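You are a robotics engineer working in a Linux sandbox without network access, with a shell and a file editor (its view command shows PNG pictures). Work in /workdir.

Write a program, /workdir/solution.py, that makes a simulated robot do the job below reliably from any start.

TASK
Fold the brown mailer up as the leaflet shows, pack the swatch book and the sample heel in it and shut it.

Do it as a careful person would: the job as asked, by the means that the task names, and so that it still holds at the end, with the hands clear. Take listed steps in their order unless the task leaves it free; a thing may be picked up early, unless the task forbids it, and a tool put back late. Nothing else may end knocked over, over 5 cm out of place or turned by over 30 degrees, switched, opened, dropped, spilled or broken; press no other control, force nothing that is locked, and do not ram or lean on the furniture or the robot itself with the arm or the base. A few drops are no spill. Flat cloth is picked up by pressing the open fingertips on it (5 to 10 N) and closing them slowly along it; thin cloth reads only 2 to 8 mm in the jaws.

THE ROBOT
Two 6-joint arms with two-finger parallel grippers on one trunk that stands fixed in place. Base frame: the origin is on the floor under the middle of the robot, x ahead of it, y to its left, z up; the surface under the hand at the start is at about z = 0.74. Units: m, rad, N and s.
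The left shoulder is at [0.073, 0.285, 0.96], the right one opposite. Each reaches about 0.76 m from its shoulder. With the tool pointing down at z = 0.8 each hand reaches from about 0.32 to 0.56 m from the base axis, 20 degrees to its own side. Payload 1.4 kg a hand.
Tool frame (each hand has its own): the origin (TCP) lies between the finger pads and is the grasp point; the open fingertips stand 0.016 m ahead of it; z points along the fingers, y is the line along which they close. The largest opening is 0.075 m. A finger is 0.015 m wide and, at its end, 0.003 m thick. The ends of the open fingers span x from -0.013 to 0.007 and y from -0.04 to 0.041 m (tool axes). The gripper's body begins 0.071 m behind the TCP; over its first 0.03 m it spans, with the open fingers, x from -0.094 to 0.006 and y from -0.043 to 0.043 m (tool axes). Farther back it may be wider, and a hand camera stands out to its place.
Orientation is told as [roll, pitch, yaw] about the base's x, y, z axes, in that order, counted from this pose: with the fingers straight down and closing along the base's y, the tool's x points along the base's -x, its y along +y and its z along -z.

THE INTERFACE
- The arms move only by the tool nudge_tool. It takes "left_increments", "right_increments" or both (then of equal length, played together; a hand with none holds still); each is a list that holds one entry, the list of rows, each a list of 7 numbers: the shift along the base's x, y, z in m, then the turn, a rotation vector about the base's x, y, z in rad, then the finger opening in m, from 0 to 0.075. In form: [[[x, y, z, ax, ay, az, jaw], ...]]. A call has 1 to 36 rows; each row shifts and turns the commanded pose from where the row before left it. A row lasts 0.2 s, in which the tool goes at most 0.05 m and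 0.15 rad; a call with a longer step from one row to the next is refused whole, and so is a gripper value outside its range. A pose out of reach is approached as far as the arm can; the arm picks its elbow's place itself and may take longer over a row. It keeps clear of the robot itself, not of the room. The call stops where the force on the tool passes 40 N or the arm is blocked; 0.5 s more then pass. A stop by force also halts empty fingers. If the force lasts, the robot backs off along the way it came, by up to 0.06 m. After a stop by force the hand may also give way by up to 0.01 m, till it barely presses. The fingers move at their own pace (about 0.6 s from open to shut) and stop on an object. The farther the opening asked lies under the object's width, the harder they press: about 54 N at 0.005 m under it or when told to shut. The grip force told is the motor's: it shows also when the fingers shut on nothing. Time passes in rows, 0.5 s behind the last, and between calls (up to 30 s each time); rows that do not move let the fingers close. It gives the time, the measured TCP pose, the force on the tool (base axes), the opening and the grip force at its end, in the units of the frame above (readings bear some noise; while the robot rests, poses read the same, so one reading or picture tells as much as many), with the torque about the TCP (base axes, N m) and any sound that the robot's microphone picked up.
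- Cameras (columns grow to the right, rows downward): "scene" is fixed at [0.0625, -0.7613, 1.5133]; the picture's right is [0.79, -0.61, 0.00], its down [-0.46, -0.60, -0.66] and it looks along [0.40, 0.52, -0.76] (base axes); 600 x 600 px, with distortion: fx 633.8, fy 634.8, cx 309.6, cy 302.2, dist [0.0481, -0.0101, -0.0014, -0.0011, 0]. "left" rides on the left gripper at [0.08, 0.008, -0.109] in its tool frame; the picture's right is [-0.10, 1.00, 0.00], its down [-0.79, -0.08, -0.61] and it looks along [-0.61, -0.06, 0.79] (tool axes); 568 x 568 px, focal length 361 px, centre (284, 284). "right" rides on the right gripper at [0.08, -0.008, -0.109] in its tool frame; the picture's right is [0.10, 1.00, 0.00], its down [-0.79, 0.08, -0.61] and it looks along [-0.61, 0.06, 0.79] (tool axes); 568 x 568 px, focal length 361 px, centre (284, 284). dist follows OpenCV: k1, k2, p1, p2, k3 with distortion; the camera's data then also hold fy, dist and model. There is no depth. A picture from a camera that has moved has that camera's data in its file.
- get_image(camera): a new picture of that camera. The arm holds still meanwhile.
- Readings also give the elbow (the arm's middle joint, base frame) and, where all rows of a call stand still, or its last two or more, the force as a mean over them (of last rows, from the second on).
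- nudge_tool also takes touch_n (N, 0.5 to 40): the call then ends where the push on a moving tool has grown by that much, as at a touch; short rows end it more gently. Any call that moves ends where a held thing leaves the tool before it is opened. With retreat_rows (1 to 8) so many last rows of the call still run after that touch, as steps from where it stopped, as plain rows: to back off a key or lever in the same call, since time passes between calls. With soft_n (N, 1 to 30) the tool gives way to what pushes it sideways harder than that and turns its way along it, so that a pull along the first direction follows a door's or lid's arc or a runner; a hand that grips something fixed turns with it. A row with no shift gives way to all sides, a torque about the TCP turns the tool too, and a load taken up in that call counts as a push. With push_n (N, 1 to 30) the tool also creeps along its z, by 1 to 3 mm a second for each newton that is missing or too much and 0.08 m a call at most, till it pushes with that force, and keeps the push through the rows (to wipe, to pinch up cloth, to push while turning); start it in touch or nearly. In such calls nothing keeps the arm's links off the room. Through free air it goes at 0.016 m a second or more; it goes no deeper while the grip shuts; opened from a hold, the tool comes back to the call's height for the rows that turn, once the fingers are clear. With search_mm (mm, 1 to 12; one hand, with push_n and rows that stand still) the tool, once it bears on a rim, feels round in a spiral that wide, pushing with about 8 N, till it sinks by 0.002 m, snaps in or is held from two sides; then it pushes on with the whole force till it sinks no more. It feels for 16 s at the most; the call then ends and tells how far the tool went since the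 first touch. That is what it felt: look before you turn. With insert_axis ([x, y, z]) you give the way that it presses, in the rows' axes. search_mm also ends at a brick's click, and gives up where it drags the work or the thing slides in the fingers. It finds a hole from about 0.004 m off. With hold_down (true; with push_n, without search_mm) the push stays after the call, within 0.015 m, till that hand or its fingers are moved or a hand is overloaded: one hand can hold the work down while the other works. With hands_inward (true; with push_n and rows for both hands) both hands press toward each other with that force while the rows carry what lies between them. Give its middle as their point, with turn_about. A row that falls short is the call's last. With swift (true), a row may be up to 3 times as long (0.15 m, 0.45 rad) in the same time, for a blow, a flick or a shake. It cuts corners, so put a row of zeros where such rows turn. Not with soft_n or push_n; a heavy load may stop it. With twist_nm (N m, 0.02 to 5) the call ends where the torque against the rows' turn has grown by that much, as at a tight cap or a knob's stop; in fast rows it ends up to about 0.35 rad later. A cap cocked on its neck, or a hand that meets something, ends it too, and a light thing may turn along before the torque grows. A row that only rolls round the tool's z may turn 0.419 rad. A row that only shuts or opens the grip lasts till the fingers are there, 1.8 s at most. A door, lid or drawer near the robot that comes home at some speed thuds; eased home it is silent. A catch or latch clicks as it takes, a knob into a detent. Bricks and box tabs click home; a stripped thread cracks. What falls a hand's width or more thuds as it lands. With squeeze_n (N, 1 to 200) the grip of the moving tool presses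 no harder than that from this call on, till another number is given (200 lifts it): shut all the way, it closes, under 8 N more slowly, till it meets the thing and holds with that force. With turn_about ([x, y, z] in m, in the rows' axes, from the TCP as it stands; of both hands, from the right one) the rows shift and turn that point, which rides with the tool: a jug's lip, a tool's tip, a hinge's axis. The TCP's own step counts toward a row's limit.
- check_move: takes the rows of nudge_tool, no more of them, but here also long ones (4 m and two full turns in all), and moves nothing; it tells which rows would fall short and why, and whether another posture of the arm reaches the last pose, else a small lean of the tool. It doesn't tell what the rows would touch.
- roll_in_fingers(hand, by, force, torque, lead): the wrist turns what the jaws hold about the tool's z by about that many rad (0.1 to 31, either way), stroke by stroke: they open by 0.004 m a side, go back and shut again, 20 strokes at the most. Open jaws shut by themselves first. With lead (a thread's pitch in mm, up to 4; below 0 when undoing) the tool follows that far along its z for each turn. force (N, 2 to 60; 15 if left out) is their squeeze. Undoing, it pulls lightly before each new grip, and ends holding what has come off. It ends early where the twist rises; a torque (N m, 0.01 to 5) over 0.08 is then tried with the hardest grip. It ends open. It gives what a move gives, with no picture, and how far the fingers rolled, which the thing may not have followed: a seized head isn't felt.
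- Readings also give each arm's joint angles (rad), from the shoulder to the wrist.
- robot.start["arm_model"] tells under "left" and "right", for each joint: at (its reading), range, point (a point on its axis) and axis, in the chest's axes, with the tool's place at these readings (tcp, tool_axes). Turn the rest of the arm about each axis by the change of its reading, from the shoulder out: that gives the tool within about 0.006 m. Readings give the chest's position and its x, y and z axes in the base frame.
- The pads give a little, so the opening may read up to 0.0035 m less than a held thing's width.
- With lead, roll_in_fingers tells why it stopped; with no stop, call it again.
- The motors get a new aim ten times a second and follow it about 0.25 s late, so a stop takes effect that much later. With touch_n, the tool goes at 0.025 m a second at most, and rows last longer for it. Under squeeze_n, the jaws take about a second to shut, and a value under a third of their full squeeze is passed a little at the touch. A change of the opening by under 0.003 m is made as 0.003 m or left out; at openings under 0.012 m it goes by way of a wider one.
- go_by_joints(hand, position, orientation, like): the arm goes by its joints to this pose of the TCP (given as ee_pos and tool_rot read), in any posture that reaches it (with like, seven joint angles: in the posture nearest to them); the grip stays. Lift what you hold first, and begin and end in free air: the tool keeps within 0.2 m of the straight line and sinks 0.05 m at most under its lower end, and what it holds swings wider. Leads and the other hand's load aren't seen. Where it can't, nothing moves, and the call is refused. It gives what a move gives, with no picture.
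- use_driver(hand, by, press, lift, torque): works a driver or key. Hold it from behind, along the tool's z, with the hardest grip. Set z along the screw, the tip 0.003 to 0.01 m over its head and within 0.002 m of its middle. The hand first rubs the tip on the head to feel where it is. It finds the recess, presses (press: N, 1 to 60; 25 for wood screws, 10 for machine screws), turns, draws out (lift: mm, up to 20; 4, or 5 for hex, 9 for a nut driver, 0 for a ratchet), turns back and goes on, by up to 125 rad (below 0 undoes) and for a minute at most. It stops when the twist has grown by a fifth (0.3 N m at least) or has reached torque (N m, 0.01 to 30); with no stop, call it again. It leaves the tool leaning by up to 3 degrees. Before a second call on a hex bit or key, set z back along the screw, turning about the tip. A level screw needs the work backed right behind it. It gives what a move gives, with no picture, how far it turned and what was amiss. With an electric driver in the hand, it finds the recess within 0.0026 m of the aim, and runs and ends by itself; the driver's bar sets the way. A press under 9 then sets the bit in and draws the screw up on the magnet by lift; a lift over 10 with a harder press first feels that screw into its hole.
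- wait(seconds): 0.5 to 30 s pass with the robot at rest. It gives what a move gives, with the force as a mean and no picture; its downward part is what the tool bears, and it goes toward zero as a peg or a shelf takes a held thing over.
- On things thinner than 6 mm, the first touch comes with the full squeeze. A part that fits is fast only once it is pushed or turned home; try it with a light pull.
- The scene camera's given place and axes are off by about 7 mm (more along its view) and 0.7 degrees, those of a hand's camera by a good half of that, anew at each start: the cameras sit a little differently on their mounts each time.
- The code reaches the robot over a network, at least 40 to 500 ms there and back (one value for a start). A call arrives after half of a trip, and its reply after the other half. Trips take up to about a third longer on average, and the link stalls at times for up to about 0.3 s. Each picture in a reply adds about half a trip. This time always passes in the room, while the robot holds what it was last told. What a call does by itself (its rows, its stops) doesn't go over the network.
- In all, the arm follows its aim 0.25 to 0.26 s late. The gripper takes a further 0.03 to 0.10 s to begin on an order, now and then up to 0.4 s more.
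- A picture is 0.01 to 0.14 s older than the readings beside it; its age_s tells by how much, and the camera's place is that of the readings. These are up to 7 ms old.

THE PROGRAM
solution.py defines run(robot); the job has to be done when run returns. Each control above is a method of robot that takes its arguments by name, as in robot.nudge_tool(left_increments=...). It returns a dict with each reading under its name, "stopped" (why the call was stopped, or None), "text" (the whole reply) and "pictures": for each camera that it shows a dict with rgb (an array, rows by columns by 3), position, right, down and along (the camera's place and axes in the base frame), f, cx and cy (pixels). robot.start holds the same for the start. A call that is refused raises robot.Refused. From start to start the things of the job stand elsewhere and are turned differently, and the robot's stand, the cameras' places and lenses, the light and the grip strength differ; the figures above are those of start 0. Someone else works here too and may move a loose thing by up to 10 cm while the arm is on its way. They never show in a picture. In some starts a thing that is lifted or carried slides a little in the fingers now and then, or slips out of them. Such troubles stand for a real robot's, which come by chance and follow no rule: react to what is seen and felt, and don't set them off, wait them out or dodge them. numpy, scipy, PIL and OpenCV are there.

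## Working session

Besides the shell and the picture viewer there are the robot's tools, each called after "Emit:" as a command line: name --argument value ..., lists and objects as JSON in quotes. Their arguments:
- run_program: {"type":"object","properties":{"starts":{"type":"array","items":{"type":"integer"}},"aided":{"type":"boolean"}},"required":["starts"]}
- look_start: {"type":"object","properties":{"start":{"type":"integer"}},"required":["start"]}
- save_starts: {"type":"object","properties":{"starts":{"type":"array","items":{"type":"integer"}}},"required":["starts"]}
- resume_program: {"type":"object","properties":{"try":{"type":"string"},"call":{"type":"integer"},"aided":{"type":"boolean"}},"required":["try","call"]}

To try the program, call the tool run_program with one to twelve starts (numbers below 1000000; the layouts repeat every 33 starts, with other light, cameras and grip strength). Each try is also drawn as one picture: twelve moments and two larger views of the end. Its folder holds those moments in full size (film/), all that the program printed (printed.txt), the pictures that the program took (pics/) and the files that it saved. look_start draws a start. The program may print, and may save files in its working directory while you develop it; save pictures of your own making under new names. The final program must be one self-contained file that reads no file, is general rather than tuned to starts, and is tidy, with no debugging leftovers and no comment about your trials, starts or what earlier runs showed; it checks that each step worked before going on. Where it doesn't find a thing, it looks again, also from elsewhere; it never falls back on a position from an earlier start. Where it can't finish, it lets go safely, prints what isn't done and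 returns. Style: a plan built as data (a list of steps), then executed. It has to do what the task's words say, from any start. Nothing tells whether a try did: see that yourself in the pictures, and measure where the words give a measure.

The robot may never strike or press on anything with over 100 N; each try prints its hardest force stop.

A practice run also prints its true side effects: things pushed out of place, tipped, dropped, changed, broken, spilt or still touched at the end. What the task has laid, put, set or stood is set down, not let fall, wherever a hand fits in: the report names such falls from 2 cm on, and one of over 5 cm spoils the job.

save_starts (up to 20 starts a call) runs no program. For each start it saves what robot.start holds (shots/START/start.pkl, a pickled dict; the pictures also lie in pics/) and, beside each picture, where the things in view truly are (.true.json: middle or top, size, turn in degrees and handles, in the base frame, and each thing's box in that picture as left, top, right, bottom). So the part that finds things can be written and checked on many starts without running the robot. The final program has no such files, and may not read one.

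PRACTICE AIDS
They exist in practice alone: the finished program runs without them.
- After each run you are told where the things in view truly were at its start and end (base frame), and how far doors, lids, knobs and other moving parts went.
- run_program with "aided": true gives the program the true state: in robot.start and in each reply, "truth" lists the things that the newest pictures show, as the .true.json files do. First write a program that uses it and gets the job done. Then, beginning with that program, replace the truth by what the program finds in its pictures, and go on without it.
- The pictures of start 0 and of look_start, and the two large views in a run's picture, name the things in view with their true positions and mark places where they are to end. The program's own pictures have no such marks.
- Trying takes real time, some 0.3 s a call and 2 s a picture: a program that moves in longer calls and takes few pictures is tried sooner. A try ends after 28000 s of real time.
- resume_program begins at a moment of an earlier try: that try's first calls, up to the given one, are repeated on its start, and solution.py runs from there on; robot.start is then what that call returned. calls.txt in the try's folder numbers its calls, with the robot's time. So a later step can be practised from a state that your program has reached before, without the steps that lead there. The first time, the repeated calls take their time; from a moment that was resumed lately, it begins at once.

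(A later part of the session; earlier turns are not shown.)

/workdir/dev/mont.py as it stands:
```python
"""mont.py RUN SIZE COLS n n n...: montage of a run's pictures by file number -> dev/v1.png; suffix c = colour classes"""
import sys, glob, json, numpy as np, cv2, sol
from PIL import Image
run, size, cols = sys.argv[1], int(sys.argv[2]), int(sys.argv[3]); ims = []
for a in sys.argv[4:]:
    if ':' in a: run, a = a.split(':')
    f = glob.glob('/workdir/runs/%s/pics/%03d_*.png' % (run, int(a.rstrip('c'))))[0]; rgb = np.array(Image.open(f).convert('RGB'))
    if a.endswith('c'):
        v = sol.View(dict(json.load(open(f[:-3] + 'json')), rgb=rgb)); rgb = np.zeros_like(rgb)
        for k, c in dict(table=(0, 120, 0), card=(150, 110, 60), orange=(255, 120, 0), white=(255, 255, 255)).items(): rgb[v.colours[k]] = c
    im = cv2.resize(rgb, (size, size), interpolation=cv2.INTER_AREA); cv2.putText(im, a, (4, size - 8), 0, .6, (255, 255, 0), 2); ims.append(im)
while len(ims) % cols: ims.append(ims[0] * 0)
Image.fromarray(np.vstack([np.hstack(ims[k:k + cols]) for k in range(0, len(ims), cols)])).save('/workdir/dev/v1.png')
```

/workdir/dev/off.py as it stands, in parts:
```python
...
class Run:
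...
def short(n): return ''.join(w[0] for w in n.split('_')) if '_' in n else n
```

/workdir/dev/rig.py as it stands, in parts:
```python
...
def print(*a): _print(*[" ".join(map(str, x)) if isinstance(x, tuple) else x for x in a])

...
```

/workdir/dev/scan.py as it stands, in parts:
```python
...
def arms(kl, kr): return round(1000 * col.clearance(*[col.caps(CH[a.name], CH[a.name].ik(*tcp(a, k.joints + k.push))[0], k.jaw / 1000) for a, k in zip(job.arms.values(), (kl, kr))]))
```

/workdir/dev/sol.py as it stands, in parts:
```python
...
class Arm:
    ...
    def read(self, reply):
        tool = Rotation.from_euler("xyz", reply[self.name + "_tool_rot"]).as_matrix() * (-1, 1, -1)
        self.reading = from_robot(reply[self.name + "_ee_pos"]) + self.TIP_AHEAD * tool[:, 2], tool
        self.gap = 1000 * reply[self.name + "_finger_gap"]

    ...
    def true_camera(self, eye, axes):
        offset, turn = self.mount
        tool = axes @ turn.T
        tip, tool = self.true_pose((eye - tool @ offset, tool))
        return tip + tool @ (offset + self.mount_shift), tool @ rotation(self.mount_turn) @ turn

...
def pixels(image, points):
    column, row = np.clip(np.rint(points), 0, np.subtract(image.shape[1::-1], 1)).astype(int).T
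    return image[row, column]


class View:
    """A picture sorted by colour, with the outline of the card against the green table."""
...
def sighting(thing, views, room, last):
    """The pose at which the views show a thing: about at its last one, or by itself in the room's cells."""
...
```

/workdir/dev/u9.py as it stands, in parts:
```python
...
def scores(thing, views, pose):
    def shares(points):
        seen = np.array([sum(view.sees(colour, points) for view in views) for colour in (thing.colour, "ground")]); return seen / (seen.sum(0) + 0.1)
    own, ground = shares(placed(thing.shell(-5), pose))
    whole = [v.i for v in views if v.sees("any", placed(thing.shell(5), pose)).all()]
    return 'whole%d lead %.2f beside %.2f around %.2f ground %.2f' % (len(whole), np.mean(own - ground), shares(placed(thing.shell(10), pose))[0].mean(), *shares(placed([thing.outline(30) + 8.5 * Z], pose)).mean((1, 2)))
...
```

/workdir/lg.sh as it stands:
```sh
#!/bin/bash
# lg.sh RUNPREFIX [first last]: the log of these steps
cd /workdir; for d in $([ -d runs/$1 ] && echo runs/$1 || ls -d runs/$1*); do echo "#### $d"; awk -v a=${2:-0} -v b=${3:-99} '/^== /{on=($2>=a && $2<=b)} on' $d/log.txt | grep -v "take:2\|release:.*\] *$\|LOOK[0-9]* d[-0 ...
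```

Emit:
run_program --starts '[113,129,103,106,109]' --aided true

```text
start 113: the program ran to its end; ended at 326 s after 231 calls; force stops 0; side effects: none; picture: runs/107_start113/film.png
truly, at the start (base frame, m): brown mailer middle [0.399, 0.0, 0.741], turned -50.0 degrees; swatch book middle [0.244, 0.287, 0.748], turned -24.0 degrees; brown mailer inside top [0.403, 0.003, 0.743], turned -50.0 degrees; sample heel middle [0.654, -0.276, 0.748], turned 49.0 degrees; brown mailer left back ear middle [0.389, 0.159, 0.741], turned to 0.0 degrees (shut 90.0, open 0.0); brown mailer left lid wing middle [0.471, 0.212, 0.741], turned to 0.0 degrees (shut 90.0, open 0.0); brown mailer left wall top middle [0.29, 0.13, 0.741], turned to 0.0 degrees (shut 90.0, open 0.0); brown mailer left outer wall middle [0.312, 0.104, 0.741], turned to 0.0 degrees (shut 90.0, open 0.0); brown mailer left inner wall middle [0.268, 0.156, 0.741], turned to 0.0 degrees (shut 90.0, open 0.0); brown mailer back wall middle [0.473, 0.062, 0.741], turned to -0.0 degrees (shut 90.0, open 0.0); brown mailer lid middle [0.544, 0.123, 0.741], turned to 0.0 degrees (shut 90.0, open 0.0); brown mailer left front ear middle [0.245, 0.038, 0.741], turned to -0.0 degrees (shut 90.0, open 0.0); brown mailer tuck flap middle [0.613, 0.181, 0.741], turned to -0.0 degrees (shut 90.0, open 0.0); brown mailer front wall middle [0.327, -0.061, 0.741], turned to 0.0 degrees (shut 90.0, open 0.0); brown mailer right back ear middle [0.554, -0.037, 0.741], turned to 0.0 degrees (shut 90.0, open 0.0); brown mailer right lid wing middle [0.62, 0.035, 0.741], turned to 0.0 degrees (shut 90.0, open 0.0)
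truly, at the end (base frame, m): brown mailer middle [0.399, 0.0, 0.741], turned -50.0 degrees; swatch book middle [0.153, 0.311, 0.748], turned -23.0 degrees; brown mailer inside top [0.403, 0.003, 0.743], turned -50.0 degrees; sample heel middle [0.654, -0.276, 0.748], turned 49.0 degrees; brown mailer right front ear middle [0.41, -0.159, 0.741], turned to -0.0 degrees (shut 90.0, open 0.0); brown mailer left back ear middle [0.389, 0.159, 0.741], turned to 0.0 degrees (shut 90.0, open 0.0); brown mailer left lid wing middle [0.471, 0.212, 0.741], turned to 0.0 degrees (shut 90.0, open 0.0); brown mailer left inner wall middle [0.268, 0.156, 0.741], turned to 0.0 degrees (shut 90.0, open 0.0); brown mailer left wall top middle [0.29, 0.13, 0.741], turned to 0.0 degrees (shut 90.0, open 0.0); brown mailer left outer wall middle [0.312, 0.104, 0.741], turned to 0.0 degrees (shut 90.0, open 0.0); brown mailer right wall top middle [0.509, -0.129, 0.741], turned to 0.0 degrees (shut 90.0, open 0.0); brown mailer right outer wall middle [0.486, -0.103, 0.741], turned to 0.0 degrees (shut 90.0, open 0.0); brown mailer right inner wall middle [0.531, -0.156, 0.741], turned to 0.0 degrees (shut 90.0, open 0.0); brown mailer front wall middle [0.327, -0.061, 0.741], turned to 0.0 degrees (shut 90.0, open 0.0); brown mailer back wall middle [0.473, 0.062, 0.741], turned to -0.0 degrees (shut 90.0, open 0.0); brown mailer lid middle [0.544, 0.123, 0.741], turned to 0.0 degrees (shut 90.0, open 0.0)
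truly, parts that move: brown mailer left back ear turns from 90 (shut) to 0 (open) degrees: 0 at the start, 0 to 0 on the way, 0 at the end; brown mailer left lid wing turns from 90 (shut) to 0 (open) degrees: 0 at the start, 0 to 0 on the way, 0 at the end; brown mailer left wall top turns from 90 (shut) to 0 (open) degrees: 0 at the start, 0 to 0 on the way, 0 at the end; brown mailer left outer wall turns from 90 (shut) to 0 (open) degrees: 0 at the start, 0 to 0 on the way, 0 at the end; brown mailer left inner wall turns from 90 (shut) to 0 (open) degrees: 0 at the start, 0 to 0 on the way, 0 at the end; brown mailer back wall turns from 90 (shut) to 0 (open) degrees: -0 at the start, -0 to -0 on the way, -0 at the end; brown mailer lid turns from 90 (shut) to 0 (open) degrees: 0 at the start, 0 to 0 on the way, 0 at the end; brown mailer left front ear turns from 90 (shut) to 0 (open) degrees: -0 at the start, -0 to -0 on the way, -0 at the end
  STOP None  short by 0.02 m and 0.07 rad; no clear posture reaches the last pose from here; it does with the tool turned by [-0.07, 0.244, -0.035] rad about the base axe
  TROUBLE the swatch book isn't in the fingers
  MISS 1 set the swatch book aside
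  STOP None short by 0.019 m and 0.07 rad; no clear posture reaches the last pose from here; it does with the tool turned by [-0.07, 0.244, -0.035] rad about the base axe
  TROUBLE the swatch book is nowhere to be seen
  MISS 1 set the swatch book aside
  STOP None short by 0.018 m and 0.07 rad; no clear posture reaches the last pose from here; it does with the tool turned by [-0.07, 0.244, -0.035] rad about the base axe
  TROUBLE the swatch book is nowhere to be seen
  MISS 1 set the swatch book aside
FAILED set the swatch book aside the swatch book is nowhere to be seen
END #231

start 129: the program ran to its end; ended at 427 s after 200 calls; force stops 0; side effects: none; picture: runs/107_start129/film.png
truly, at the start (base frame, m): brown mailer middle [0.359, -0.229, 0.741], turned -122.0 degrees; swatch book middle [0.412, 0.152, 0.748], turned 141.0 degrees; brown mailer inside top [0.362, -0.232, 0.743], turned -122.0 degrees; sample heel middle [0.351, -0.558, 0.748], turned 10.0 degrees; brown mailer left front ear middle [0.347, -0.071, 0.741], turned to -0.0 degrees (shut 90.0, open 0.0); brown mailer left wall top middle [0.449, -0.085, 0.741], turned to 0.0 degrees (shut 90.0, open 0.0); brown mailer left inner wall middle [0.467, -0.056, 0.741], turned to 0.0 degrees (shut 90.0, open 0.0); brown mailer front wall middle [0.278, -0.179, 0.741], turned to 0.0 degrees (shut 90.0, open 0.0); brown mailer left outer wall middle [0.43, -0.115, 0.741], turned to 0.0 degrees (shut 90.0, open 0.0); brown mailer right inner wall middle [0.251, -0.403, 0.741], turned to 0.0 degrees (shut 90.0, open 0.0); brown mailer right wall top middle [0.269, -0.374, 0.741], turned to 0.0 degrees (shut 90.0, open 0.0); brown mailer left back ear middle [0.507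, -0.17, 0.741], turned to 0.0 degrees (shut 90.0, open 0.0); brown mailer right outer wall middle [0.288, -0.344, 0.741], turned to 0.0 degrees (shut 90.0, open 0.0); brown mailer right back ear middle [0.371, -0.388, 0.741], turned to 0.0 degrees (shut 90.0, open 0.0); brown mailer right front ear middle [0.211, -0.289, 0.741], turned to -0.0 degrees (shut 90.0, open 0.0); brown mailer back wall middle [0.44, -0.28, 0.741], turned to -0.0 degrees (shut 90.0, open 0.0)
truly, at the end (base frame, m): brown mailer middle [0.398, -0.026, 0.742], turned -120.0 degrees; swatch book middle [0.389, 0.351, 0.748], turned -161.0 degrees; brown mailer inside top [0.401, -0.028, 0.743], turned -120.0 degrees; sample heel middle [0.351, -0.558, 0.748], turned 10.0 degrees; brown mailer right lid wing middle [0.489, -0.209, 0.81], turned to 26.0 degrees (shut 90.0, open 0.0); brown mailer right back ear middle [0.412, -0.183, 0.756], turned to 0.0 degrees (shut 90.0, open 0.0); brown mailer left front ear middle [0.382, 0.131, 0.754], turned to 1.3 degrees (shut 90.0, open 0.0); brown mailer right wall top middle [0.313, -0.173, 0.742], turned to -0.0 degrees (shut 90.0, open 0.0); brown mailer right inner wall middle [0.296, -0.203, 0.742], turned to -0.0 degrees (shut 90.0, open 0.0); brown mailer lid middle [0.549, -0.113, 0.801], turned to 0.4 degrees (shut 90.0, open 0.0); brown mailer right outer wall middle [0.33, -0.143, 0.742], turned to 0.4 degrees (shut 90.0, open 0.0); brown mailer left inner wall middle [0.5, 0.151, 0.743], turned to 0.0 degrees (shut 90.0, open 0.0); brown mailer tuck flap middle [0.618, -0.152, 0.844], turned to -0.0 degrees (shut 90.0, open 0.0); brown mailer left wall top middle [0.482, 0.121, 0.742], turned to 0.3 degrees (shut 90.0, open 0.0);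 brown mailer left outer wall middle [0.465, 0.091, 0.742], turned to 0.8 degrees (shut 90.0, open 0.0); brown mailer back wall middle [0.477, -0.072, 0.756], turned to 28.0 degrees (shut 90.0, open 0.0)
truly, parts that move: brown mailer left front ear turns from 90 (shut) to 0 (open) degrees: -0 at the start, -0 to 1.9 on the way, 1.3 at the end; brown mailer left wall top turns from 90 (shut) to 0 (open) degrees: 0 at the start, 0 to 0.3 on the way, 0.3 at the end; brown mailer left inner wall turns from 90 (shut) to 0 (open) degrees: 0 at the start, 0 to 0 on the way, 0 at the end; brown mailer front wall turns from 90 (shut) to 0 (open) degrees: 0 at the start, 0 to 59.4 on the way, 22.2 at the end; brown mailer left outer wall turns from 90 (shut) to 0 (open) degrees: 0 at the start, 0 to 3.5 on the way, 0.8 at the end; brown mailer right inner wall turns from 90 (shut) to 0 (open) degrees: 0 at the start, 0 to 0 on the way, -0 at the end; brown mailer right wall top turns from 90 (shut) to 0 (open) degrees: 0 at the start, 0 to 0 on the way, -0 at the end; brown mailer left back ear turns from 90 (shut) to 0 (open) degrees: 0 at the start, -2.5 to 0 on the way, -1.5 at the end
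  MISS 6 break the back wall's crease
  TROUBLE the lid wing isn't between the fingers
  MISS 6 break the back wall's crease
  TROUBLE the lid wing isn't between the fingers
  MISS 6 break the back wall's crease
FAILED break the back wall's crease the lid wing isn't between the fingers
END #200 back=28 front=22 rw=26

start 103: the program ran to its end; ended at 839 s after 424 calls; force stops 0; side effects: none; picture: runs/107_start103/film.png
truly, at the start (base frame, m): brown mailer middle [0.454, -0.177, 0.741], turned -54.0 degrees; swatch book middle [0.528, 0.163, 0.748], turned 100.0 degrees; brown mailer inside top [0.457, -0.175, 0.743], turned -54.0 degrees; sample heel middle [0.469, -0.51, 0.748], turned -14.0 degrees; brown mailer right front ear middle [0.452, -0.337, 0.741], turned to -0.0 degrees (shut 90.0, open 0.0); brown mailer front wall middle [0.376, -0.233, 0.741], turned to 0.0 degrees (shut 90.0, open 0.0); brown mailer right outer wall middle [0.532, -0.287, 0.741], turned to 0.0 degrees (shut 90.0, open 0.0); brown mailer right wall top middle [0.552, -0.315, 0.741], turned to 0.0 degrees (shut 90.0, open 0.0); brown mailer left front ear middle [0.302, -0.128, 0.741], turned to -0.0 degrees (shut 90.0, open 0.0); brown mailer right inner wall middle [0.572, -0.343, 0.741], turned to 0.0 degrees (shut 90.0, open 0.0); brown mailer left outer wall middle [0.375, -0.067, 0.741], turned to 0.0 degrees (shut 90.0, open 0.0); brown mailer right back ear middle [0.605, -0.227, 0.741], turned to 0.0 degrees (shut 90.0, open 0.0); brown mailer back wall middle [0.531, -0.122, 0.741], turned to -0.0 degrees (shut 90.0, open 0.0); brown mailer left wall top middle [0.355, -0.039, 0.741], turned to 0.0 degrees (shut 90.0, open 0.0);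 brown mailer left inner wall middle [0.335, -0.011, 0.741], turned to 0.0 degrees (shut 90.0, open 0.0); brown mailer left back ear middle [0.455, -0.018, 0.741], turned to 0.0 degrees (shut 90.0, open 0.0)
truly, at the end (base frame, m): brown mailer middle [0.468, 0.001, 0.741], turned -89.0 degrees; swatch book middle [0.473, 0.035, 0.751], turned -180.0 degrees; brown mailer inside top [0.472, 0.002, 0.743], turned -89.0 degrees; sample heel middle [0.465, -0.025, 0.751], turned 0.0 degrees; brown mailer left lid wing middle [0.532, 0.118, 0.868], turned to -0.0 degrees (shut 90.0, open 0.0); brown mailer right lid wing middle [0.539, -0.113, 0.868], turned to -6.9 degrees (shut 90.0, open 0.0); brown mailer left wall top middle [0.466, 0.102, 0.804], turned to 91.1 degrees (shut 90.0, open 0.0); brown mailer right wall top middle [0.47, -0.099, 0.804], turned to 93.0 degrees (shut 90.0, open 0.0); brown mailer right front ear middle [0.434, -0.099, 0.772], turned to 89.6 degrees (shut 90.0, open 0.0); brown mailer left outer wall middle [0.466, 0.105, 0.773], turned to 89.6 degrees (shut 90.0, open 0.0); brown mailer left inner wall middle [0.466, 0.098, 0.773], turned to 88.3 degrees (shut 90.0, open 0.0); brown mailer right outer wall middle [0.47, -0.102, 0.773], turned to 89.6 degrees (shut 90.0, open 0.0); brown mailer right inner wall middle [0.47, -0.095, 0.773], turned to 86.4 degrees (shut 90.0, open 0.0); brown mailer tuck flap middle [0.536, 0.003, 0.957], turned to 0.1 degrees (shut 90.0, open 0.0); brown mailer left back ear middle [0.502, 0.102, 0.772], turned to 89.6 degrees (shut 90.0, open 0.0); brown mailer right back ear middle [0.505, -0.098, 0.772], turned to 89.6 degrees (shut 90.0, open 0.0)
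truly, parts that move: brown mailer right front ear turns from 90 (shut) to 0 (open) degrees: -0 at the start, -3.7 to 159 on the way, 89.6 at the end; brown mailer front wall turns from 90 (shut) to 0 (open) degrees: 0 at the start, 0 to 136.4 on the way, 90 at the end; brown mailer right outer wall turns from 90 (shut) to 0 (open) degrees: 0 at the start, 0 to 90.4 on the way, 89.6 at the end; brown mailer right wall top turns from 90 (shut) to 0 (open) degrees: 0 at the start, 0 to 99.7 on the way, 93 at the end; brown mailer left front ear turns from 90 (shut) to 0 (open) degrees: -0 at the start, -3.7 to 160.3 on the way, 89.6 at the end; brown mailer right inner wall turns from 90 (shut) to 0 (open) degrees: 0 at the start, 0 to 109.2 on the way, 86.4 at the end; brown mailer left outer wall turns from 90 (shut) to 0 (open) degrees: 0 at the start, 0 to 90.5 on the way, 89.6 at the end; brown mailer right back ear turns from 90 (shut) to 0 (open) degrees: 0 at the start, -68.7 to 148.8 on the way, 89.6 at the end
END #424 back=89 front=90 lbe=90 lfe=90 li=88 lo=90 lt=91 rbe=90 rfe=90 ri=86 ro=90 rt=93 rw=-7

start 106: the program ran to its end; ended at 1036 s after 471 calls; force stops 0; side effects: none; picture: runs/107_start106/film.png
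truly, at the start (base frame, m): brown mailer middle [0.437, -0.184, 0.741], turned -98.0 degrees; swatch book middle [0.385, 0.15, 0.748], turned 1.0 degrees; brown mailer inside top [0.441, -0.185, 0.743], turned -98.0 degrees; sample heel middle [0.413, -0.53, 0.748], turned -20.0 degrees; brown mailer left front ear middle [0.361, -0.044, 0.741], turned to -0.0 degrees (shut 90.0, open 0.0); brown mailer front wall middle [0.342, -0.171, 0.741], turned to 0.0 degrees (shut 90.0, open 0.0); brown mailer left outer wall middle [0.455, -0.05, 0.741], turned to 0.0 degrees (shut 90.0, open 0.0); brown mailer left wall top middle [0.46, -0.016, 0.741], turned to 0.0 degrees (shut 90.0, open 0.0); brown mailer left inner wall middle [0.464, 0.018, 0.741], turned to 0.0 degrees (shut 90.0, open 0.0); brown mailer left back ear middle [0.548, -0.07, 0.741], turned to 0.0 degrees (shut 90.0, open 0.0); brown mailer right inner wall middle [0.409, -0.386, 0.741], turned to 0.0 degrees (shut 90.0, open 0.0); brown mailer right front ear middle [0.326, -0.299, 0.741], turned to -0.0 degrees (shut 90.0, open 0.0); brown mailer right wall top middle [0.414, -0.352, 0.741], turned to 0.0 degrees (shut 90.0, open 0.0); brown mailer back wall middle [0.531, -0.197, 0.741], turned to -0.0 degrees (shut 90.0, open 0.0); brown mailer right outer wall middle [0.418, -0.318, 0.741], turned to 0.0 degrees (shut 90.0, open 0.0); brown mailer left lid wing middle [0.641, -0.096, 0.741], turned to 0.0 degrees (shut 90.0, open 0.0)
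truly, at the end (base frame, m): brown mailer middle [0.463, 0.007, 0.741], turned -88.0 degrees; swatch book middle [0.468, 0.04, 0.751], turned 2.0 degrees; brown mailer inside top [0.467, 0.007, 0.743], turned -88.0 degrees; sample heel middle [0.463, -0.021, 0.751], turned 1.0 degrees; brown mailer left lid wing middle [0.526, 0.125, 0.868], turned to -1.2 degrees (shut 90.0, open 0.0); brown mailer right lid wing middle [0.537, -0.106, 0.868], turned to -9.5 degrees (shut 90.0, open 0.0); brown mailer left wall top middle [0.46, 0.107, 0.804], turned to 93.3 degrees (shut 90.0, open 0.0); brown mailer right wall top middle [0.467, -0.093, 0.804], turned to 92.2 degrees (shut 90.0, open 0.0); brown mailer right front ear middle [0.431, -0.094, 0.772], turned to 89.6 degrees (shut 90.0, open 0.0); brown mailer left outer wall middle [0.46, 0.11, 0.773], turned to 89.6 degrees (shut 90.0, open 0.0); brown mailer left inner wall middle [0.46, 0.103, 0.773], turned to 86.0 degrees (shut 90.0, open 0.0); brown mailer right outer wall middle [0.467, -0.097, 0.773], turned to 89.6 degrees (shut 90.0, open 0.0); brown mailer right inner wall middle [0.467, -0.089, 0.773], turned to 87.2 degrees (shut 90.0, open 0.0); brown mailer tuck flap middle [0.532, 0.009, 0.957], turned to 0.0 degrees (shut 90.0, open 0.0); brown mailer left back ear middle [0.496, 0.108, 0.772], turned to 89.6 degrees (shut 90.0, open 0.0); brown mailer right back ear middle [0.502, -0.092, 0.772], turned to 89.6 degrees (shut 90.0, open 0.0)
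truly, parts that move: brown mailer left front ear turns from 90 (shut) to 0 (open) degrees: -0 at the start, -4.6 to 165.3 on the way, 89.6 at the end; brown mailer front wall turns from 90 (shut) to 0 (open) degrees: 0 at the start, 0 to 136.9 on the way, 89.7 at the end; brown mailer left outer wall turns from 90 (shut) to 0 (open) degrees: 0 at the start, 0 to 90.6 on the way, 89.6 at the end; brown mailer left wall top turns from 90 (shut) to 0 (open) degrees: 0 at the start, 0 to 98.2 on the way, 93.3 at the end; brown mailer left inner wall turns from 90 (shut) to 0 (open) degrees: 0 at the start, 0 to 109.8 on the way, 86 at the end; brown mailer left back ear turns from 90 (shut) to 0 (open) degrees: 0 at the start, -65.3 to 148.1 on the way, 89.6 at the end; brown mailer right inner wall turns from 90 (shut) to 0 (open) degrees: 0 at the start, 0 to 108 on the way, 87.2 at the end; brown mailer right front ear turns from 90 (shut) to 0 (open) degrees: -0 at the start, -4.6 to 158.7 on the way, 89.6 at the end
  MISS 4 pry the right lid wing up
  TROUBLE something holds a hand back
  MISS 7 turn the mailer square to the robot
END #471 back=89 front=90 lbe=90 lfe=90 li=86 lo=90 lt=93 rbe=90 rfe=90 ri=87 ro=90 rt=92 rw=-10

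start 109: the program ran to its end; ended at 840 s after 438 calls; force stops 0; side effects: none; picture: runs/107_start109/film.png
truly, at the start (base frame, m): brown mailer middle [0.451, -0.124, 0.741], turned -53.0 degrees; swatch book middle [0.407, 0.247, 0.748], turned -86.0 degrees; brown mailer inside top [0.455, -0.122, 0.743], turned -53.0 degrees; sample heel middle [0.388, -0.466, 0.748], turned -10.0 degrees; brown mailer left inner wall middle [0.33, 0.04, 0.741], turned to 0.0 degrees (shut 90.0, open 0.0); brown mailer left wall top middle [0.35, 0.012, 0.741], turned to 0.0 degrees (shut 90.0, open 0.0); brown mailer left outer wall middle [0.371, -0.016, 0.741], turned to 0.0 degrees (shut 90.0, open 0.0); brown mailer left front ear middle [0.299, -0.077, 0.741], turned to -0.0 degrees (shut 90.0, open 0.0); brown mailer front wall middle [0.375, -0.181, 0.741], turned to 0.0 degrees (shut 90.0, open 0.0); brown mailer right front ear middle [0.453, -0.284, 0.741], turned to -0.0 degrees (shut 90.0, open 0.0); brown mailer left back ear middle [0.45, 0.035, 0.741], turned to 0.0 degrees (shut 90.0, open 0.0); brown mailer right outer wall middle [0.532, -0.232, 0.741], turned to 0.0 degrees (shut 90.0, open 0.0); brown mailer right wall top middle [0.553, -0.26, 0.741], turned to 0.0 degrees (shut 90.0, open 0.0); brown mailer right inner wall middle [0.573, -0.288, 0.741], turned to 0.0 degrees (shut 90.0, open 0.0); brown mailer left lid wing middle [0.535, 0.082, 0.741], turned to 0.0 degrees (shut 90.0, open 0.0); brown mailer back wall middle [0.528, -0.067, 0.741], turned to -0.0 degrees (shut 90.0, open 0.0)
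truly, at the end (base frame, m): brown mailer middle [0.471, 0.0, 0.741], turned -89.0 degrees; swatch book middle [0.472, 0.034, 0.751], turned 0.0 degrees; brown mailer inside top [0.475, 0.0, 0.743], turned -89.0 degrees; sample heel middle [0.47, -0.028, 0.751], turned -1.0 degrees; brown mailer left lid wing middle [0.537, 0.116, 0.868], turned to -0.8 degrees (shut 90.0, open 0.0); brown mailer right lid wing middle [0.541, -0.115, 0.868], turned to -6.8 degrees (shut 90.0, open 0.0); brown mailer left wall top middle [0.47, 0.1, 0.804], turned to 91.1 degrees (shut 90.0, open 0.0); brown mailer right wall top middle [0.472, -0.101, 0.804], turned to 92.4 degrees (shut 90.0, open 0.0); brown mailer right front ear middle [0.437, -0.101, 0.772], turned to 89.6 degrees (shut 90.0, open 0.0); brown mailer left outer wall middle [0.47, 0.103, 0.773], turned to 89.6 degrees (shut 90.0, open 0.0); brown mailer right outer wall middle [0.472, -0.104, 0.773], turned to 89.6 degrees (shut 90.0, open 0.0); brown mailer left inner wall middle [0.47, 0.096, 0.773], turned to 88.3 degrees (shut 90.0, open 0.0); brown mailer right inner wall middle [0.472, -0.097, 0.773], turned to 87.0 degrees (shut 90.0, open 0.0); brown mailer tuck flap middle [0.54, 0.0, 0.957], turned to 0.6 degrees (shut 90.0, open 0.0); brown mailer left back ear middle [0.506, 0.1, 0.772], turned to 89.6 degrees (shut 90.0, open 0.0); brown mailer right back ear middle [0.508, -0.1, 0.772], turned to 89.6 degrees (shut 90.0, open 0.0)
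truly, parts that move: brown mailer left inner wall turns from 90 (shut) to 0 (open) degrees: 0 at the start, 0 to 106.9 on the way, 88.3 at the end; brown mailer left wall top turns from 90 (shut) to 0 (open) degrees: 0 at the start, 0 to 98.3 on the way, 91.1 at the end; brown mailer left outer wall turns from 90 (shut) to 0 (open) degrees: 0 at the start, -0.1 to 90.4 on the way, 89.6 at the end; brown mailer left front ear turns from 90 (shut) to 0 (open) degrees: -0 at the start, -4.1 to 154.8 on the way, 89.6 at the end; brown mailer front wall turns from 90 (shut) to 0 (open) degrees: 0 at the start, 0 to 136.7 on the way, 89.7 at the end; brown mailer right front ear turns from 90 (shut) to 0 (open) degrees: -0 at the start, -4.1 to 162.4 on the way, 89.6 at the end; brown mailer left back ear turns from 90 (shut) to 0 (open) degrees: 0 at the start, -56.9 to 143 on the way, 89.6 at the end; brown mailer right outer wall turns from 90 (shut) to 0 (open) degrees: 0 at the start, 0 to 90.4 on the way, 89.6 at the end
  MISS 4 pry the right lid wing up
  STOP stopped in row 5 (left hand): the held thing left the tool; the commanded pose is now the measured one
  STOP stopped in row 5 (right hand): the held thing left the tool; the commanded pose is now the measured one
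END #438 back=89 front=90 lbe=90 lfe=90 li=88 lo=90 lt=91 rbe=90 rfe=90 ri=87 ro=90 rt=92 rw=-7
```

```bash
cd /workdir; ./lg.sh 107_start113 0 1 | cut -c1-150 | head -42; ./lg.sh 107_start129 6 6 | cut -c1-170 | head -14; for d in runs/10[1237]_*; do echo -n "$(awk '/^== 5 /,/^== 6 /' $d/log.txt | grep LOOK | grep -o 'front=[0-9]*' | head -1 | cut -d= -f2)/$(awk '/^== 6 /,/^== 7 /' $d/log.txt | grep LOOK | grep -o 'back=[0-9]*' | head -1| cut -d= -f2) "; done; grep -h SHIRT runs/107*/log.txt | cut -c1-100
```

```text
#### runs/107_start113
== 0 find the mailer, the swatch book and the sample heel (#0, 0 s)
 #1 stand_aside:2 @399,0,40 book=244,287,748,-24,0 heel=654,-276,748,49,0
 #63 SIGHT0 book n10 last 0,0,0 -> 251,287,156 true 244,287,-24
 #63 SIGHT1 heel n10 last 0,0,0 -> 652,-285,46 true 654,-276,49
== 1 set the swatch book aside (#63, 96 s)
  STOP None  short by 0.02 m and 0.07 rad; no clear posture reaches the last pose from here; it does with the tool turned by [-0.07, 0.244, -0.035] ra
 #68 pick_up:8 l[66,324,55 e1,0,3 g74.8] 
 #69 SIGHT2 book n1 last 251,287,156 -> 249,287,156 true 244,287,-24
 #70 straddle:4 l[66,324,40 e2,-1,3 g74.8] book=153,311,748,-23,0
 #71 straddle:4 l[63,325,6 e-1,1,-1 g74.8] 
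 #72 pick_up:13 l[64,324,7 e0,0,0 g39.9] 
 #73 pick_up:14 l[63,326,21 e-1,2,-1 g9.7] 
  TROUBLE the swatch book isn't in the fingers
 #94 SIGHT3 book n6 last 249,287,156 -> False true 153,311,-23
 #94 SIGHT4 book n1 last 249,287,156 -> False true 153,311,-23
 #94 SIGHT5 book n1 last 249,287,156 -> False true 153,311,-23
 #94 SIGHT6 book n1 last 249,287,156 -> False true 153,311,-23
 #94 SIGHT7 book n1 last 249,287,156 -> False true 153,311,-23
 #94 SIGHT8 book n1 last 249,287,156 -> False true 153,311,-23
 #94 SIGHT9 book n1 last 249,287,156 -> False true 153,311,-23
 #107 SIGHT10 book n6 last 249,287,156 -> False true 153,311,-23
 #107 SIGHT11 book n1 last 249,287,156 -> False true 153,311,-23
 #107 SIGHT12 book n1 last 249,287,156 -> False true 153,311,-23
 #107 SIGHT13 book n1 last 249,287,156 -> False true 153,311,-23
 #107 SIGHT14 book n1 last 249,287,156 -> False true 153,311,-23
 #107 SIGHT15 book n1 last 249,287,156 -> False true 153,311,-23
 #107 SIGHT16 book n1 last 249,287,156 -> False true 153,311,-23
  MISS 1 set the swatch book aside
== 1 set the swatch book aside (#107, 156 s)
  STOP None short by 0.019 m and 0.07 rad; no clear posture reaches the last pose from here; it does with the tool turned by [-0.07, 0.244, -0.035] ra
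 #112 pick_up:8 l[63,323,55 e-2,-1,3 g75.0] 
 #113 SIGHT17 book n1 last 249,287,156 -> False true 153,311,-23
 #127 SIGHT18 book n6 last 249,287,156 -> False true 153,311,-23
 #127 SIGHT19 book n1 last 249,287,156 -> False true 153,311,-23
 #127 SIGHT20 book n1 last 249,287,156 -> False true 153,311,-23
 #127 SIGHT21 book n1 last 249,287,156 -> False true 153,311,-23
 #127 SIGHT22 book n1 last 249,287,156 -> False true 153,311,-23
 #127 SIGHT23 book n1 last 249,287,156 -> False true 153,311,-23
 #127 SIGHT24 book n1 last 249,287,156 -> False true 153,311,-23
 #140 SIGHT25 book n6 last 249,287,156 -> False true 153,311,-23
 #140 SIGHT26 book n1 last 249,287,156 -> False true 153,311,-23
#### runs/107_start129
== 6 break the back wall's crease (#134, 287 s)
 #139 take:3 l[-3,62,1 e-3,0,-2] lo=0
 #143 break_crease:11 r[202,122,28 e4,2,2 g45.8] 
 #144 break_crease:12 r[202,123,24 e4,2,0 g2.3] rw=38
 #145 break_crease:14 r[85,117,153 e15,-8,18 g2.3 r-4,0,3] lfe=2 lo=4 lbe=-2 back=66 rw=28 lid=14 @398,-26,-30 TILT3
 #146 break_crease:15 r[164,125,101 e6,3,3 g2.0] lo=1 back=34 rw=32 lid=6
 #147 break_crease:16 r[162,124,100 e4,2,1 g30.2] rw=28 lid=1
 #148 break_crease:17 r[170,175,141 e3,0,-3 g30.2] back=28
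 #154 LOOK11 d-7,6,1 back=27(28) 
  MISS 6 break the back wall's crease
== 6 break the back wall's crease (#154, 333 s)
 #159 take:3 l[-3,62,1 e-3,0,-2] 
 #163 break_crease:11 r[201,120,30 e3,0,4 g44.9] 
24/32 23/30 22/30 23/31 24/31 23/31 21/30 22/31 23/31 / 24/30 22/32 23/31 / 23/31 21/30 22/30 22/31 / 24/32 23/31 22/30 23/32 21/30 23/31 / 22/29 22/30 23/31 22/32 / 23/27  #426 pick_up:7 SHIRT3,0,0,0,4,0
```

```bash
cd /workdir/dev; cat > margins.py <<'E'
"""measured results of each Fold step against its limits, and troubles, over logged runs"""
import glob, re, sys, collections, numpy as np, sol
from off import short
S = sum(sol.PLAN, []); V = collections.defaultdict(list); T = collections.Counter(); F = [f for p in sys.argv[1:] for f in glob.glob('/workdir/runs/%s*/log.txt' % p)]
for f in F:
    for block in re.split(r'(?m)^== ', open(f).read())[1:]:
        i = int(block.split()[0]); L = [l for l in block.split('\n') if 'LOOK' in l]
        for t in re.findall('TROUBLE (.{0,45})', block): T[i, re.sub(r'\d+', '', t)] += 1
        if 'MISS' in block and 'TROUBLE' not in block: T[i, 'miss'] += 1
        for c in getattr(S[i], 'creases', ()) if L else ():
            m = re.search(r' %s=(-?\d+)\((-?\d+)\)' % short(c), L[-1])
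            if m: V[i, c].append((int(m[1]), int(m[2])))
print(len(F), 'runs')
for (i, c), v in sorted(V.items()):
    v = np.array(sorted(v)); print(i, c, S[i].creases[c], 'seen', v[:4, 0], v[-3:, 0], 'true', np.sort(v[:, 1])[[0, 1, -2, -1]])
print(sorted(T.items()))
E
python3 margins.py 101 102 103 104 107
```

```text
33 runs
4 right_wing (16, 26, 90) seen [1 3 4 5] [50 51 53] true [ 0  2 52 53]
5 front (12, 22, 110) seen [21 21 21 22] [24 24 24] true [21 21 23 23]
6 back (28, 40, 110) seen [27 27 27 29] [32 32 32] true [28 28 33 33]
8 front (50, 72, 110) seen [73 73 74 74] [75 75 75] true [74 74 75 75]
9 back (80, 95, 110) seen [83 88 91 93] [97 98 98] true [83 88 98 98]
9 left_back_ear (-70, -33, 20) seen [-37 -36 -35 -34] [-28 -26 -19] true [-38 -38 -14  -1]
9 right_back_ear (-70, -33, 20) seen [-37 -37 -36 -36] [-21 -13  -1] true [-38 -38 -14  -1]
10 right_front_ear (65, 88, 130) seen [88 88 88 88] [88 88 88] true [88 89 98 98]
11 right_back_ear (65, 88, 130) seen [87 88 88 88] [89 89 89] true [84 85 95 95]
12 left_front_ear (65, 88, 130) seen [88 88 88 88] [89 89 89] true [89 90 98 99]
13 left_back_ear (65, 88, 130) seen [85 86 87 87] [88 88 88] true [80 80 89 90]
14 back (83, 88, 91) seen [84 84 84 84] [89 89 89] true [84 84 89 89]
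15 left_inner (15, 24, 180) seen [21 22 22 22] [24 24 31] true [15 15 21 21]
16 left_inner (0, 90, 180) seen [64 90 90 90] [90 90 90] true [19 86 90 93]
16 left_outer (70, 90, 130) seen [53 89 89 89] [91 91 91] true [49 90 90 90]
16 left_top (0, 90, 180) seen [-43  90  90  90] [90 90 90] true [ 5 87 93 93]
17 right_wing (-60, -10, -1) seen [-43 -12 -11 -11] [-6 -5 -5] true [-13 -12  -6  -6]
18 right_inner (15, 24, 180) seen [19 20 21 21] [25 25 25] true [11 12 20 22]
19 right_inner (0, 90, 180) seen [90 90 90 90] [90 90 90] true [86 86 89 89]
19 right_outer (70, 90, 130) seen [88 89 89 89] [ 91  99 100] true [90 90 90 90]
19 right_top (0, 90, 180) seen [90 90 90 90] [90 90 90] true [90 91 93 93]
22 flap (42, 55, 110) seen [55 57 57 57] [65 65 65] true [55 55 57 57]
23 right_wing (78, 86, 120) seen [83 83 83 84] [87 88 89] true [84 84 88 89]
24 left_wing (78, 86, 120) seen [84 84 84 85] [87 87 87] true [84 84 87 88]
26 flap (80, 102, 130) seen [102 102 102 102] [102 102 102] true [94 95 97 98]
26 lid (62, 72, 100) seen [72 72 73 74] [92 92 92] true [81 81 84 85]
27 flap (75, 90, 130) seen [90 90 90 90] [90 90 90] true [89 89 89 89]
27 lid (86, 90, 100) seen [89 89 90 90] [90 90 90] true [91 91 91 91]
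[((0, 'the swatch book is nowhere to be seen'), 17), ((1, 'something holds a hand back'), 2), ((1, 'the swatch book is nowhere to be seen'), 3), ((1, 'the swatch book is out of reach'), 10), ((1, "the swatch book isn't in the fingers"), 1), ((4, 'miss'), 13), ((6, 'miss'), 1), ((6, "the lid wing isn't between the fingers"), 2), ((7, 'something holds a hand back'), 2), ((14, 'miss'), 6), ((16, 'something holds a hand back'), 1)]
```

```bash
cd /workdir/runs; for s in 103 106 109; do echo "== $s"; ls 106_start$s/pics | grep png | sort -n | awk -F_ '{printf "%s%s ", $1, substr($2,1,1)}' | cut -c1-2000 | sed 's/^.*078s//' | fold -w 220; echo; done
```

```text
== 103
000l 000r 000s 002s 004l 005r 006s 010l 012l 015l 017l 020l 022l 025l 027l 030l 032l 034l 037l 039l 043r 045r 048r 050r 053r 055r 058r 060r 063r 065r 067r 070r 072r 074s 081l 092l 102l 103r 104s 111l 112r 113s 120l 121r 
122s 124r 125s 128r 129s 141r 142s 143r 144s 156r 157s 160r 161s 164r 165s 178l 179r 180s 182r 183s 186r 187s 199l 200r 201s 207l 208r 209s 211r 212s 215r 216s 222r 223s 226r 227s 230r 231s 242r 243s 246r 247s 252r 253s 
260r 261s 262r 263s 271r 272s 278l 279s 284l 285s 292l 293s 294l 295s 302l 303s 304l 305s 314l 315s 320l 321s 326l 327s 339l 340s 341l 342s 361l 362s 368r 369s 374r 375s 380r 381s 382r 383s 396r 397s 398r 399s 419r 420s 
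431r 437l 438s 445r 453l 459r 460s 467l 470l 472l 474l 476l 478l 480l 482l 483r 484s 486l 488l 490l 492l 494l 496l 498l 499r 500s 502l 504l 506l 508l 510l 512l 514l 515r 516s 518l 520l 522l 524l 526l 528l 530l 531r 532s 
534l 536l 538l 540l 542l 544l 546l 547r 548s 550l 552l 554l 556l 558l 560l 

== 106
 085l 096l 100l 102l 105l 107l 109l 112l 121l 122r 123s 130l 131r 132s 134r 135s 138r 139s 151r 152s 153r 154s 165r 166s 169r 170s 173r 174s 187l 188r 189s 191r 192s 195r 196s 208l 209r 210s 216l 217r 218s 224l 225r 226s
 232l 233r 234s 236r 237s 240r 241s 247r 248s 251r 252s 255r 256s 266r 267s 270r 271s 276r 277s 284r 285s 286r 287s 294r 295s 301l 302s 307l 308s 315l 316s 317l 318s 325l 326s 327l 328s 337l 338s 343l 344s 349l 350s 363l
 364s 365l 366s 385l 386s 392r 393s 398r 399s 404r 405s 406r 407s 420r 421s 422r 423s 443r 444s 455r 461l 462s 469r 477l 480l 482l 484l 486l 488l 491l 494r 496r 498r 500r 502r 504r 506l 507r 508s 510l 512l 514l 516l 518l
 520l 523r 525r 527r 529r 531r 533r 542l 545l 547l 549l 551l 553l 555l 558r 560r 562r 564r 566r 568r 570l 571r 572s 574l 576l 578l 580l 582l 584l 587r 589r 591r 593r 595r 597r 605l 609l 611l 613l 615l 617l 619l 622r 624r
 626r 628r 630r 632r 634l 635r 636s 638l 640l 642l 644l 646l 648l 651r 653r 655r 657r 659r 661r 669l 676l 682r 683s 690l 693l 695l 697l 699l 701l 703l 706r 707s 712r 713s 722r 723s 724r 725s 744r 746r 747s 753l 754s 759l
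 760s 779l 781l 782s 788l 789s 798l 799r 800s 802r 803s 806r 807s 827r 828s 831l 832r 833s 839l 840r 841s 

== 109
000l 000r 000s 002s 004l 005r 006s 010l 012l 015l 017l 020l 022l 025l 027l 030l 032l 034l 037l 039l 043r 045r 047r 050r 053r 055r 058r 060r 063r 065r 067r 070r 072r 074s 081l 092l 102l 103r 104s 111l 112r 113s 120l 121r 
122s 124r 125s 128r 129s 141r 142s 143r 144s 157r 158s 161r 162s 165r 166s 179l 180r 181s 183r 184s 187r 188s 200l 201r 202s 208l 209r 210s 216l 217r 218s 220r 221s 224r 225s 231r 232s 235r 236s 239r 240s 251r 252s 255r 
256s 261r 262s 269r 270s 271r 272s 280r 281s 287l 288s 293l 294s 301l 302s 303l 304s 311l 312s 313l 314s 323l 324s 329l 330s 335l 336s 347l 348s 349l 350s 370l 371s 377r 378s 383r 384s 389r 390s 391r 392s 405r 406s 407r 
408s 429r 430s 441r 444r 446r 448r 450r 452r 454r 458l 459r 460s 462r 464r 466r 468r 470r 472r 480r 489r 496r 502l 503s 510r 518l 525r 526s 533l 534r 535s 537l 539l 541l 543l 545l 547l 555l 561r 562s 569l 572r 573s 578r 
579s 588r 589s 590r 591s 610r 612r 613s 619l 620s 625l 626s 645l 647l 648s 654l 655s 664l 665r 666s 668r 669s 672r 673s 694r 695s 698l 699r 700s 706l 707r 708s 
```

```bash
cd /workdir/dev; python3 mont.py 106_start103 280 5 467 467c 470 472 478 106_start106:96 477 477c 690 690c 106_start109:441 441c 480 489 518 533 537 539 555 569
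```

```text
(no output)
```

View /workdir/dev/v1.png

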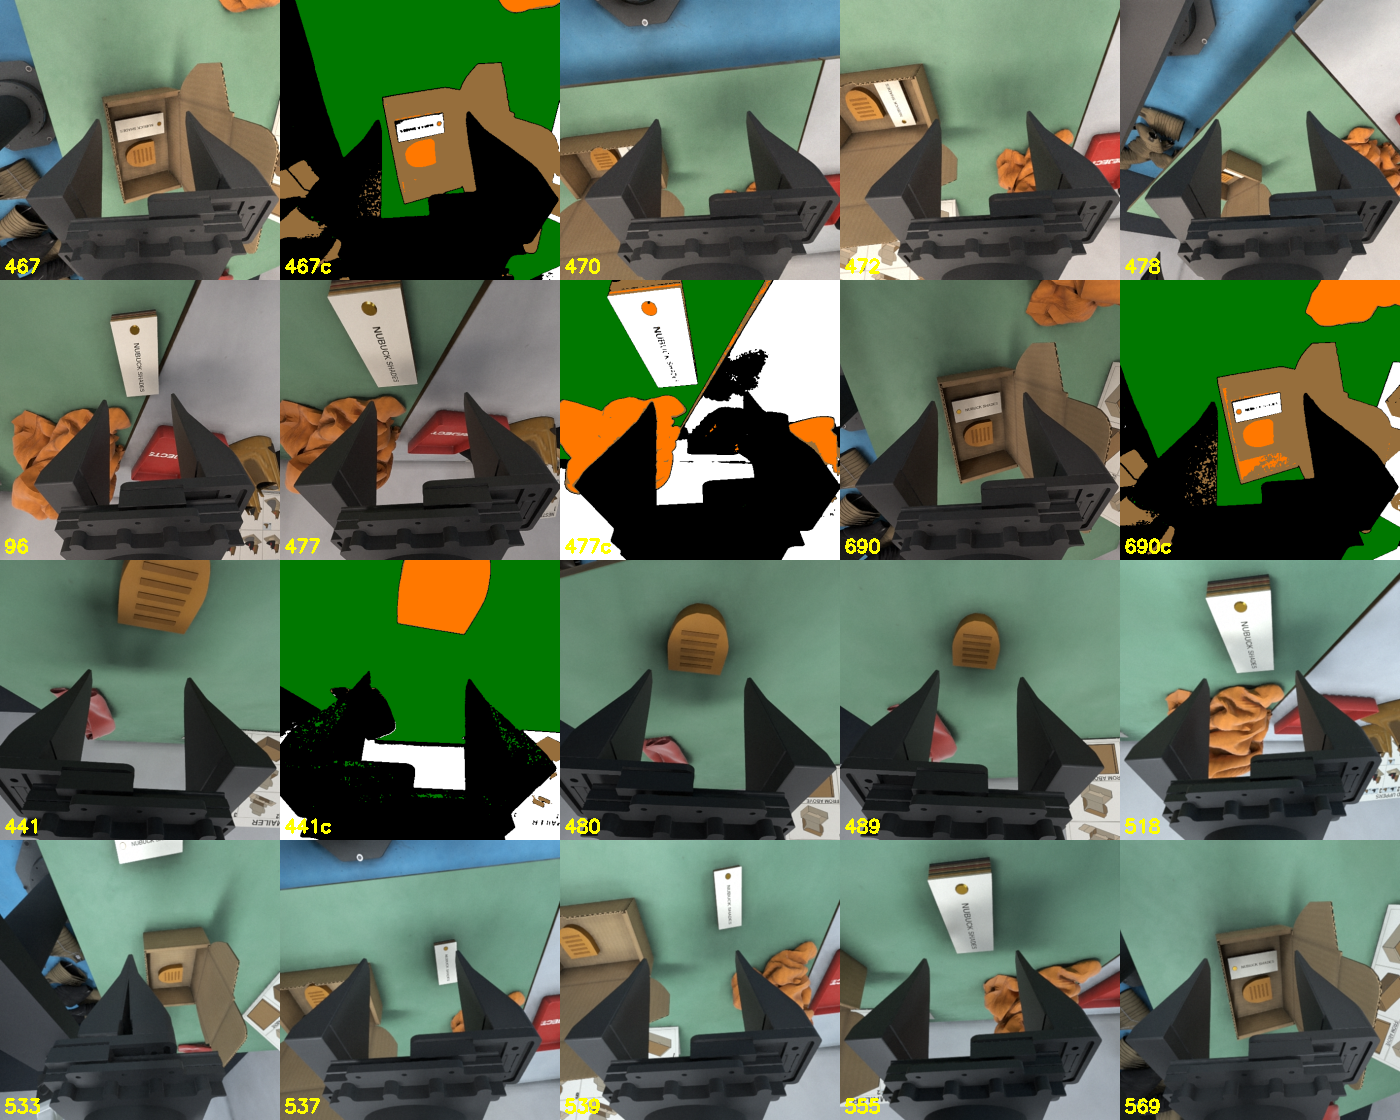

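```bash
cd /workdir/dev; cat > v5.py <<'E'
from u9 import *
def load(start):
    R = Run('107_start%d' % start); R.dir = '/workdir/runs/106_start%d' % start
    return R
def pview(R, n):
    f = glob.glob(R.dir + '/pics/%03d_*.png' % n)[0]; v = View(dict(json.load(open(f[:-3] + 'json')), rgb=np.array(Image.open(f).convert('RGB'))))
    v.eye, v.axes = R.job.arms[f.split('_')[-1][:-4]].true_camera(*v.as_read); v.i = n; return v
if __name__ == '__main__':
  for start, n, last, true in ((103, 467, (430, 390, 20), (465, 38, 1)), (106, 690, (420, 350, 20), (468, 40, 0)), (106, 96, (430, 340, 20), (430, 350, 20)), (106, 477, (440, 350, 20), (430, 350, 20)), (129, 453, (392, 355, 20), (392, 353, 19)), (129, 473, (400, 355, 20), (392, 353, 19)), (129, 460, (400, 355, 20), (392, 353, 19))):
    R = load(start); v = pview(R, n); room = cv2.blur(R.job.free.astype(float), (5, 5)) > .85
    _bp = sol.best_pose; got = []
    def bp(*a): p = _bp(*a); got.append(p); return p
    sol.best_pose = bp; p = sighting(BOOK, [v], room, np.array(last, float)); sol.best_pose = _bp
    print(start, n, p, 'true', true, 'room', pixels(room, (np.array([true]) - CELLS[0, 0])[:, 1::-1] / CELL))
    for g in got[1::2]: print('    ', g, scores(BOOK, [v], g))
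E
python3 v5.py; grep -h SIGHT ../runs/107_start10[369]/log.txt ../runs/107_start129/log.txt
```

```text
103 467 [466.4  38.4 180. ] true (465, 38, 1) room [ True]
     [466.4  38.4 180. ] whole1 lead 0.85 beside 0.00 around 0.00 ground 0.74
106 690 [480.1  38.3   0. ] true (468, 40, 0) room [ True]
     [472.3  37.9 180.6] whole1 lead 0.87 beside 0.00 around 0.00 ground 0.72
     [814.4  17.6 256.9] whole0 lead 0.42 beside 0.11 around 0.04 ground 0.61
     [480.1  38.3   0. ] whole1 lead 0.53 beside 0.00 around 0.00 ground 0.76
106 96 None true (430, 350, 20) room [ True]
     [422.9 385.6 121.9] whole1 lead 0.68 beside 0.51 around 0.25 ground 0.36
     [449.4 359.7 201.9] whole1 lead 0.91 beside 0.00 around 0.11 ground 0.44
106 477 None true (430, 350, 20) room [ True]
     [446.2 334.4 201.2] whole0 lead 0.91 beside 0.00 around 0.00 ground 0.47
129 453 None true (392, 353, 19) room [ True]
     [363.3 392.8 123.8] whole1 lead 0.64 beside 0.57 around 0.30 ground 0.34
129 473 None true (392, 353, 19) room [ True]
     [364.7 395.8 118.1] whole1 lead 0.62 beside 0.57 around 0.30 ground 0.28
129 460 None true (392, 353, 19) room [ True]
     [383.4 396.9 -78.8] whole1 lead 0.78 beside 0.64 around 0.53 ground 0.38
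     [377.1 363.6 200. ] whole1 lead 0.91 beside 0.11 around 0.25 ground 0.49
 #63 SIGHT0 book n10 last 0,0,0 -> 523,169,279 true 528,163,100
 #63 SIGHT1 heel n10 last 0,0,0 -> 470,-510,-14 true 469,-510,-14
 #68 SIGHT2 book n1 last 523,169,279 -> 529,163,99 true 528,163,100
 #77 SIGHT3 book n1 last 430,360,20 -> 432,358,19 true 430,353,-160
 #387 SIGHT4 heel n1 last 470,-510,-14 -> 469,-513,-13 true 469,-510,-14
 #401 SIGHT5 heel n1 last 469,-513,-13 -> 471,-22,1 true 465,-25,0
 #409 SIGHT6 book n1 last 432,358,19 -> 427,346,199 true 429,340,-161
 #423 SIGHT7 book n1 last 427,346,199 -> 475,35,180 true 473,35,-180
 #63 SIGHT0 book n10 last 0,0,0 -> 389,151,180 true 385,150,1
 #63 SIGHT1 heel n10 last 0,0,0 -> 414,-536,-16 true 413,-530,-20
 #68 SIGHT2 book n1 last 389,151,180 -> 392,147,0 true 385,150,1
 #77 SIGHT3 book n1 last 430,360,20 -> False true 421,360,21
 #91 SIGHT4 book n6 last 430,360,20 -> False true 421,360,21
 #91 SIGHT5 book n1 last 430,360,20 -> False true 421,360,21
 #91 SIGHT6 book n1 last 430,360,20 -> 431,359,201 true 421,360,21
 #428 SIGHT7 heel n1 last 414,-536,-16 -> 413,-538,-19 true 413,-530,-20
 #442 SIGHT8 heel n1 last 413,-538,-19 -> 473,-24,2 true 463,-20,1
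 #450 SIGHT9 book n1 last 431,359,201 -> 424,334,200 true 419,334,21
 #456 SIGHT10 book n1 last 424,334,200 -> 423,333,200 true 419,334,21
 #470 SIGHT11 book n1 last 423,333,200 -> 473,34,180 true 468,40,2
 #63 SIGHT0 book n10 last 0,0,0 -> 402,254,94 true 407,247,-86
 #63 SIGHT1 heel n10 last 0,0,0 -> 385,-463,-11 true 388,-466,-10
 #68 SIGHT2 book n1 last 402,254,94 -> 403,251,274 true 407,247,-86
 #77 SIGHT3 book n1 last 430,400,20 -> 433,400,200 true 438,393,20
 #401 SIGHT4 heel n1 last 385,-463,-11 -> 383,-466,-9 true 388,-466,-10
 #415 SIGHT5 heel n1 last 383,-466,-9 -> 469,-25,-1 true 470,-28,-1
 #423 SIGHT6 book n1 last 433,400,200 -> 432,400,200 true 438,393,20
 #437 SIGHT7 book n1 last 432,400,200 -> 470,36,1 true 472,34,0
 #63 SIGHT0 book n10 last 0,0,0 -> 397,164,142 true 412,152,141
 #63 SIGHT1 heel n10 last 0,0,0 -> 351,-562,9 true 351,-558,10
 #68 SIGHT2 book n1 last 397,164,142 -> 399,157,142 true 412,152,141
 #77 SIGHT3 book n1 last 370,360,20 -> 371,359,201 true 389,351,-161
```

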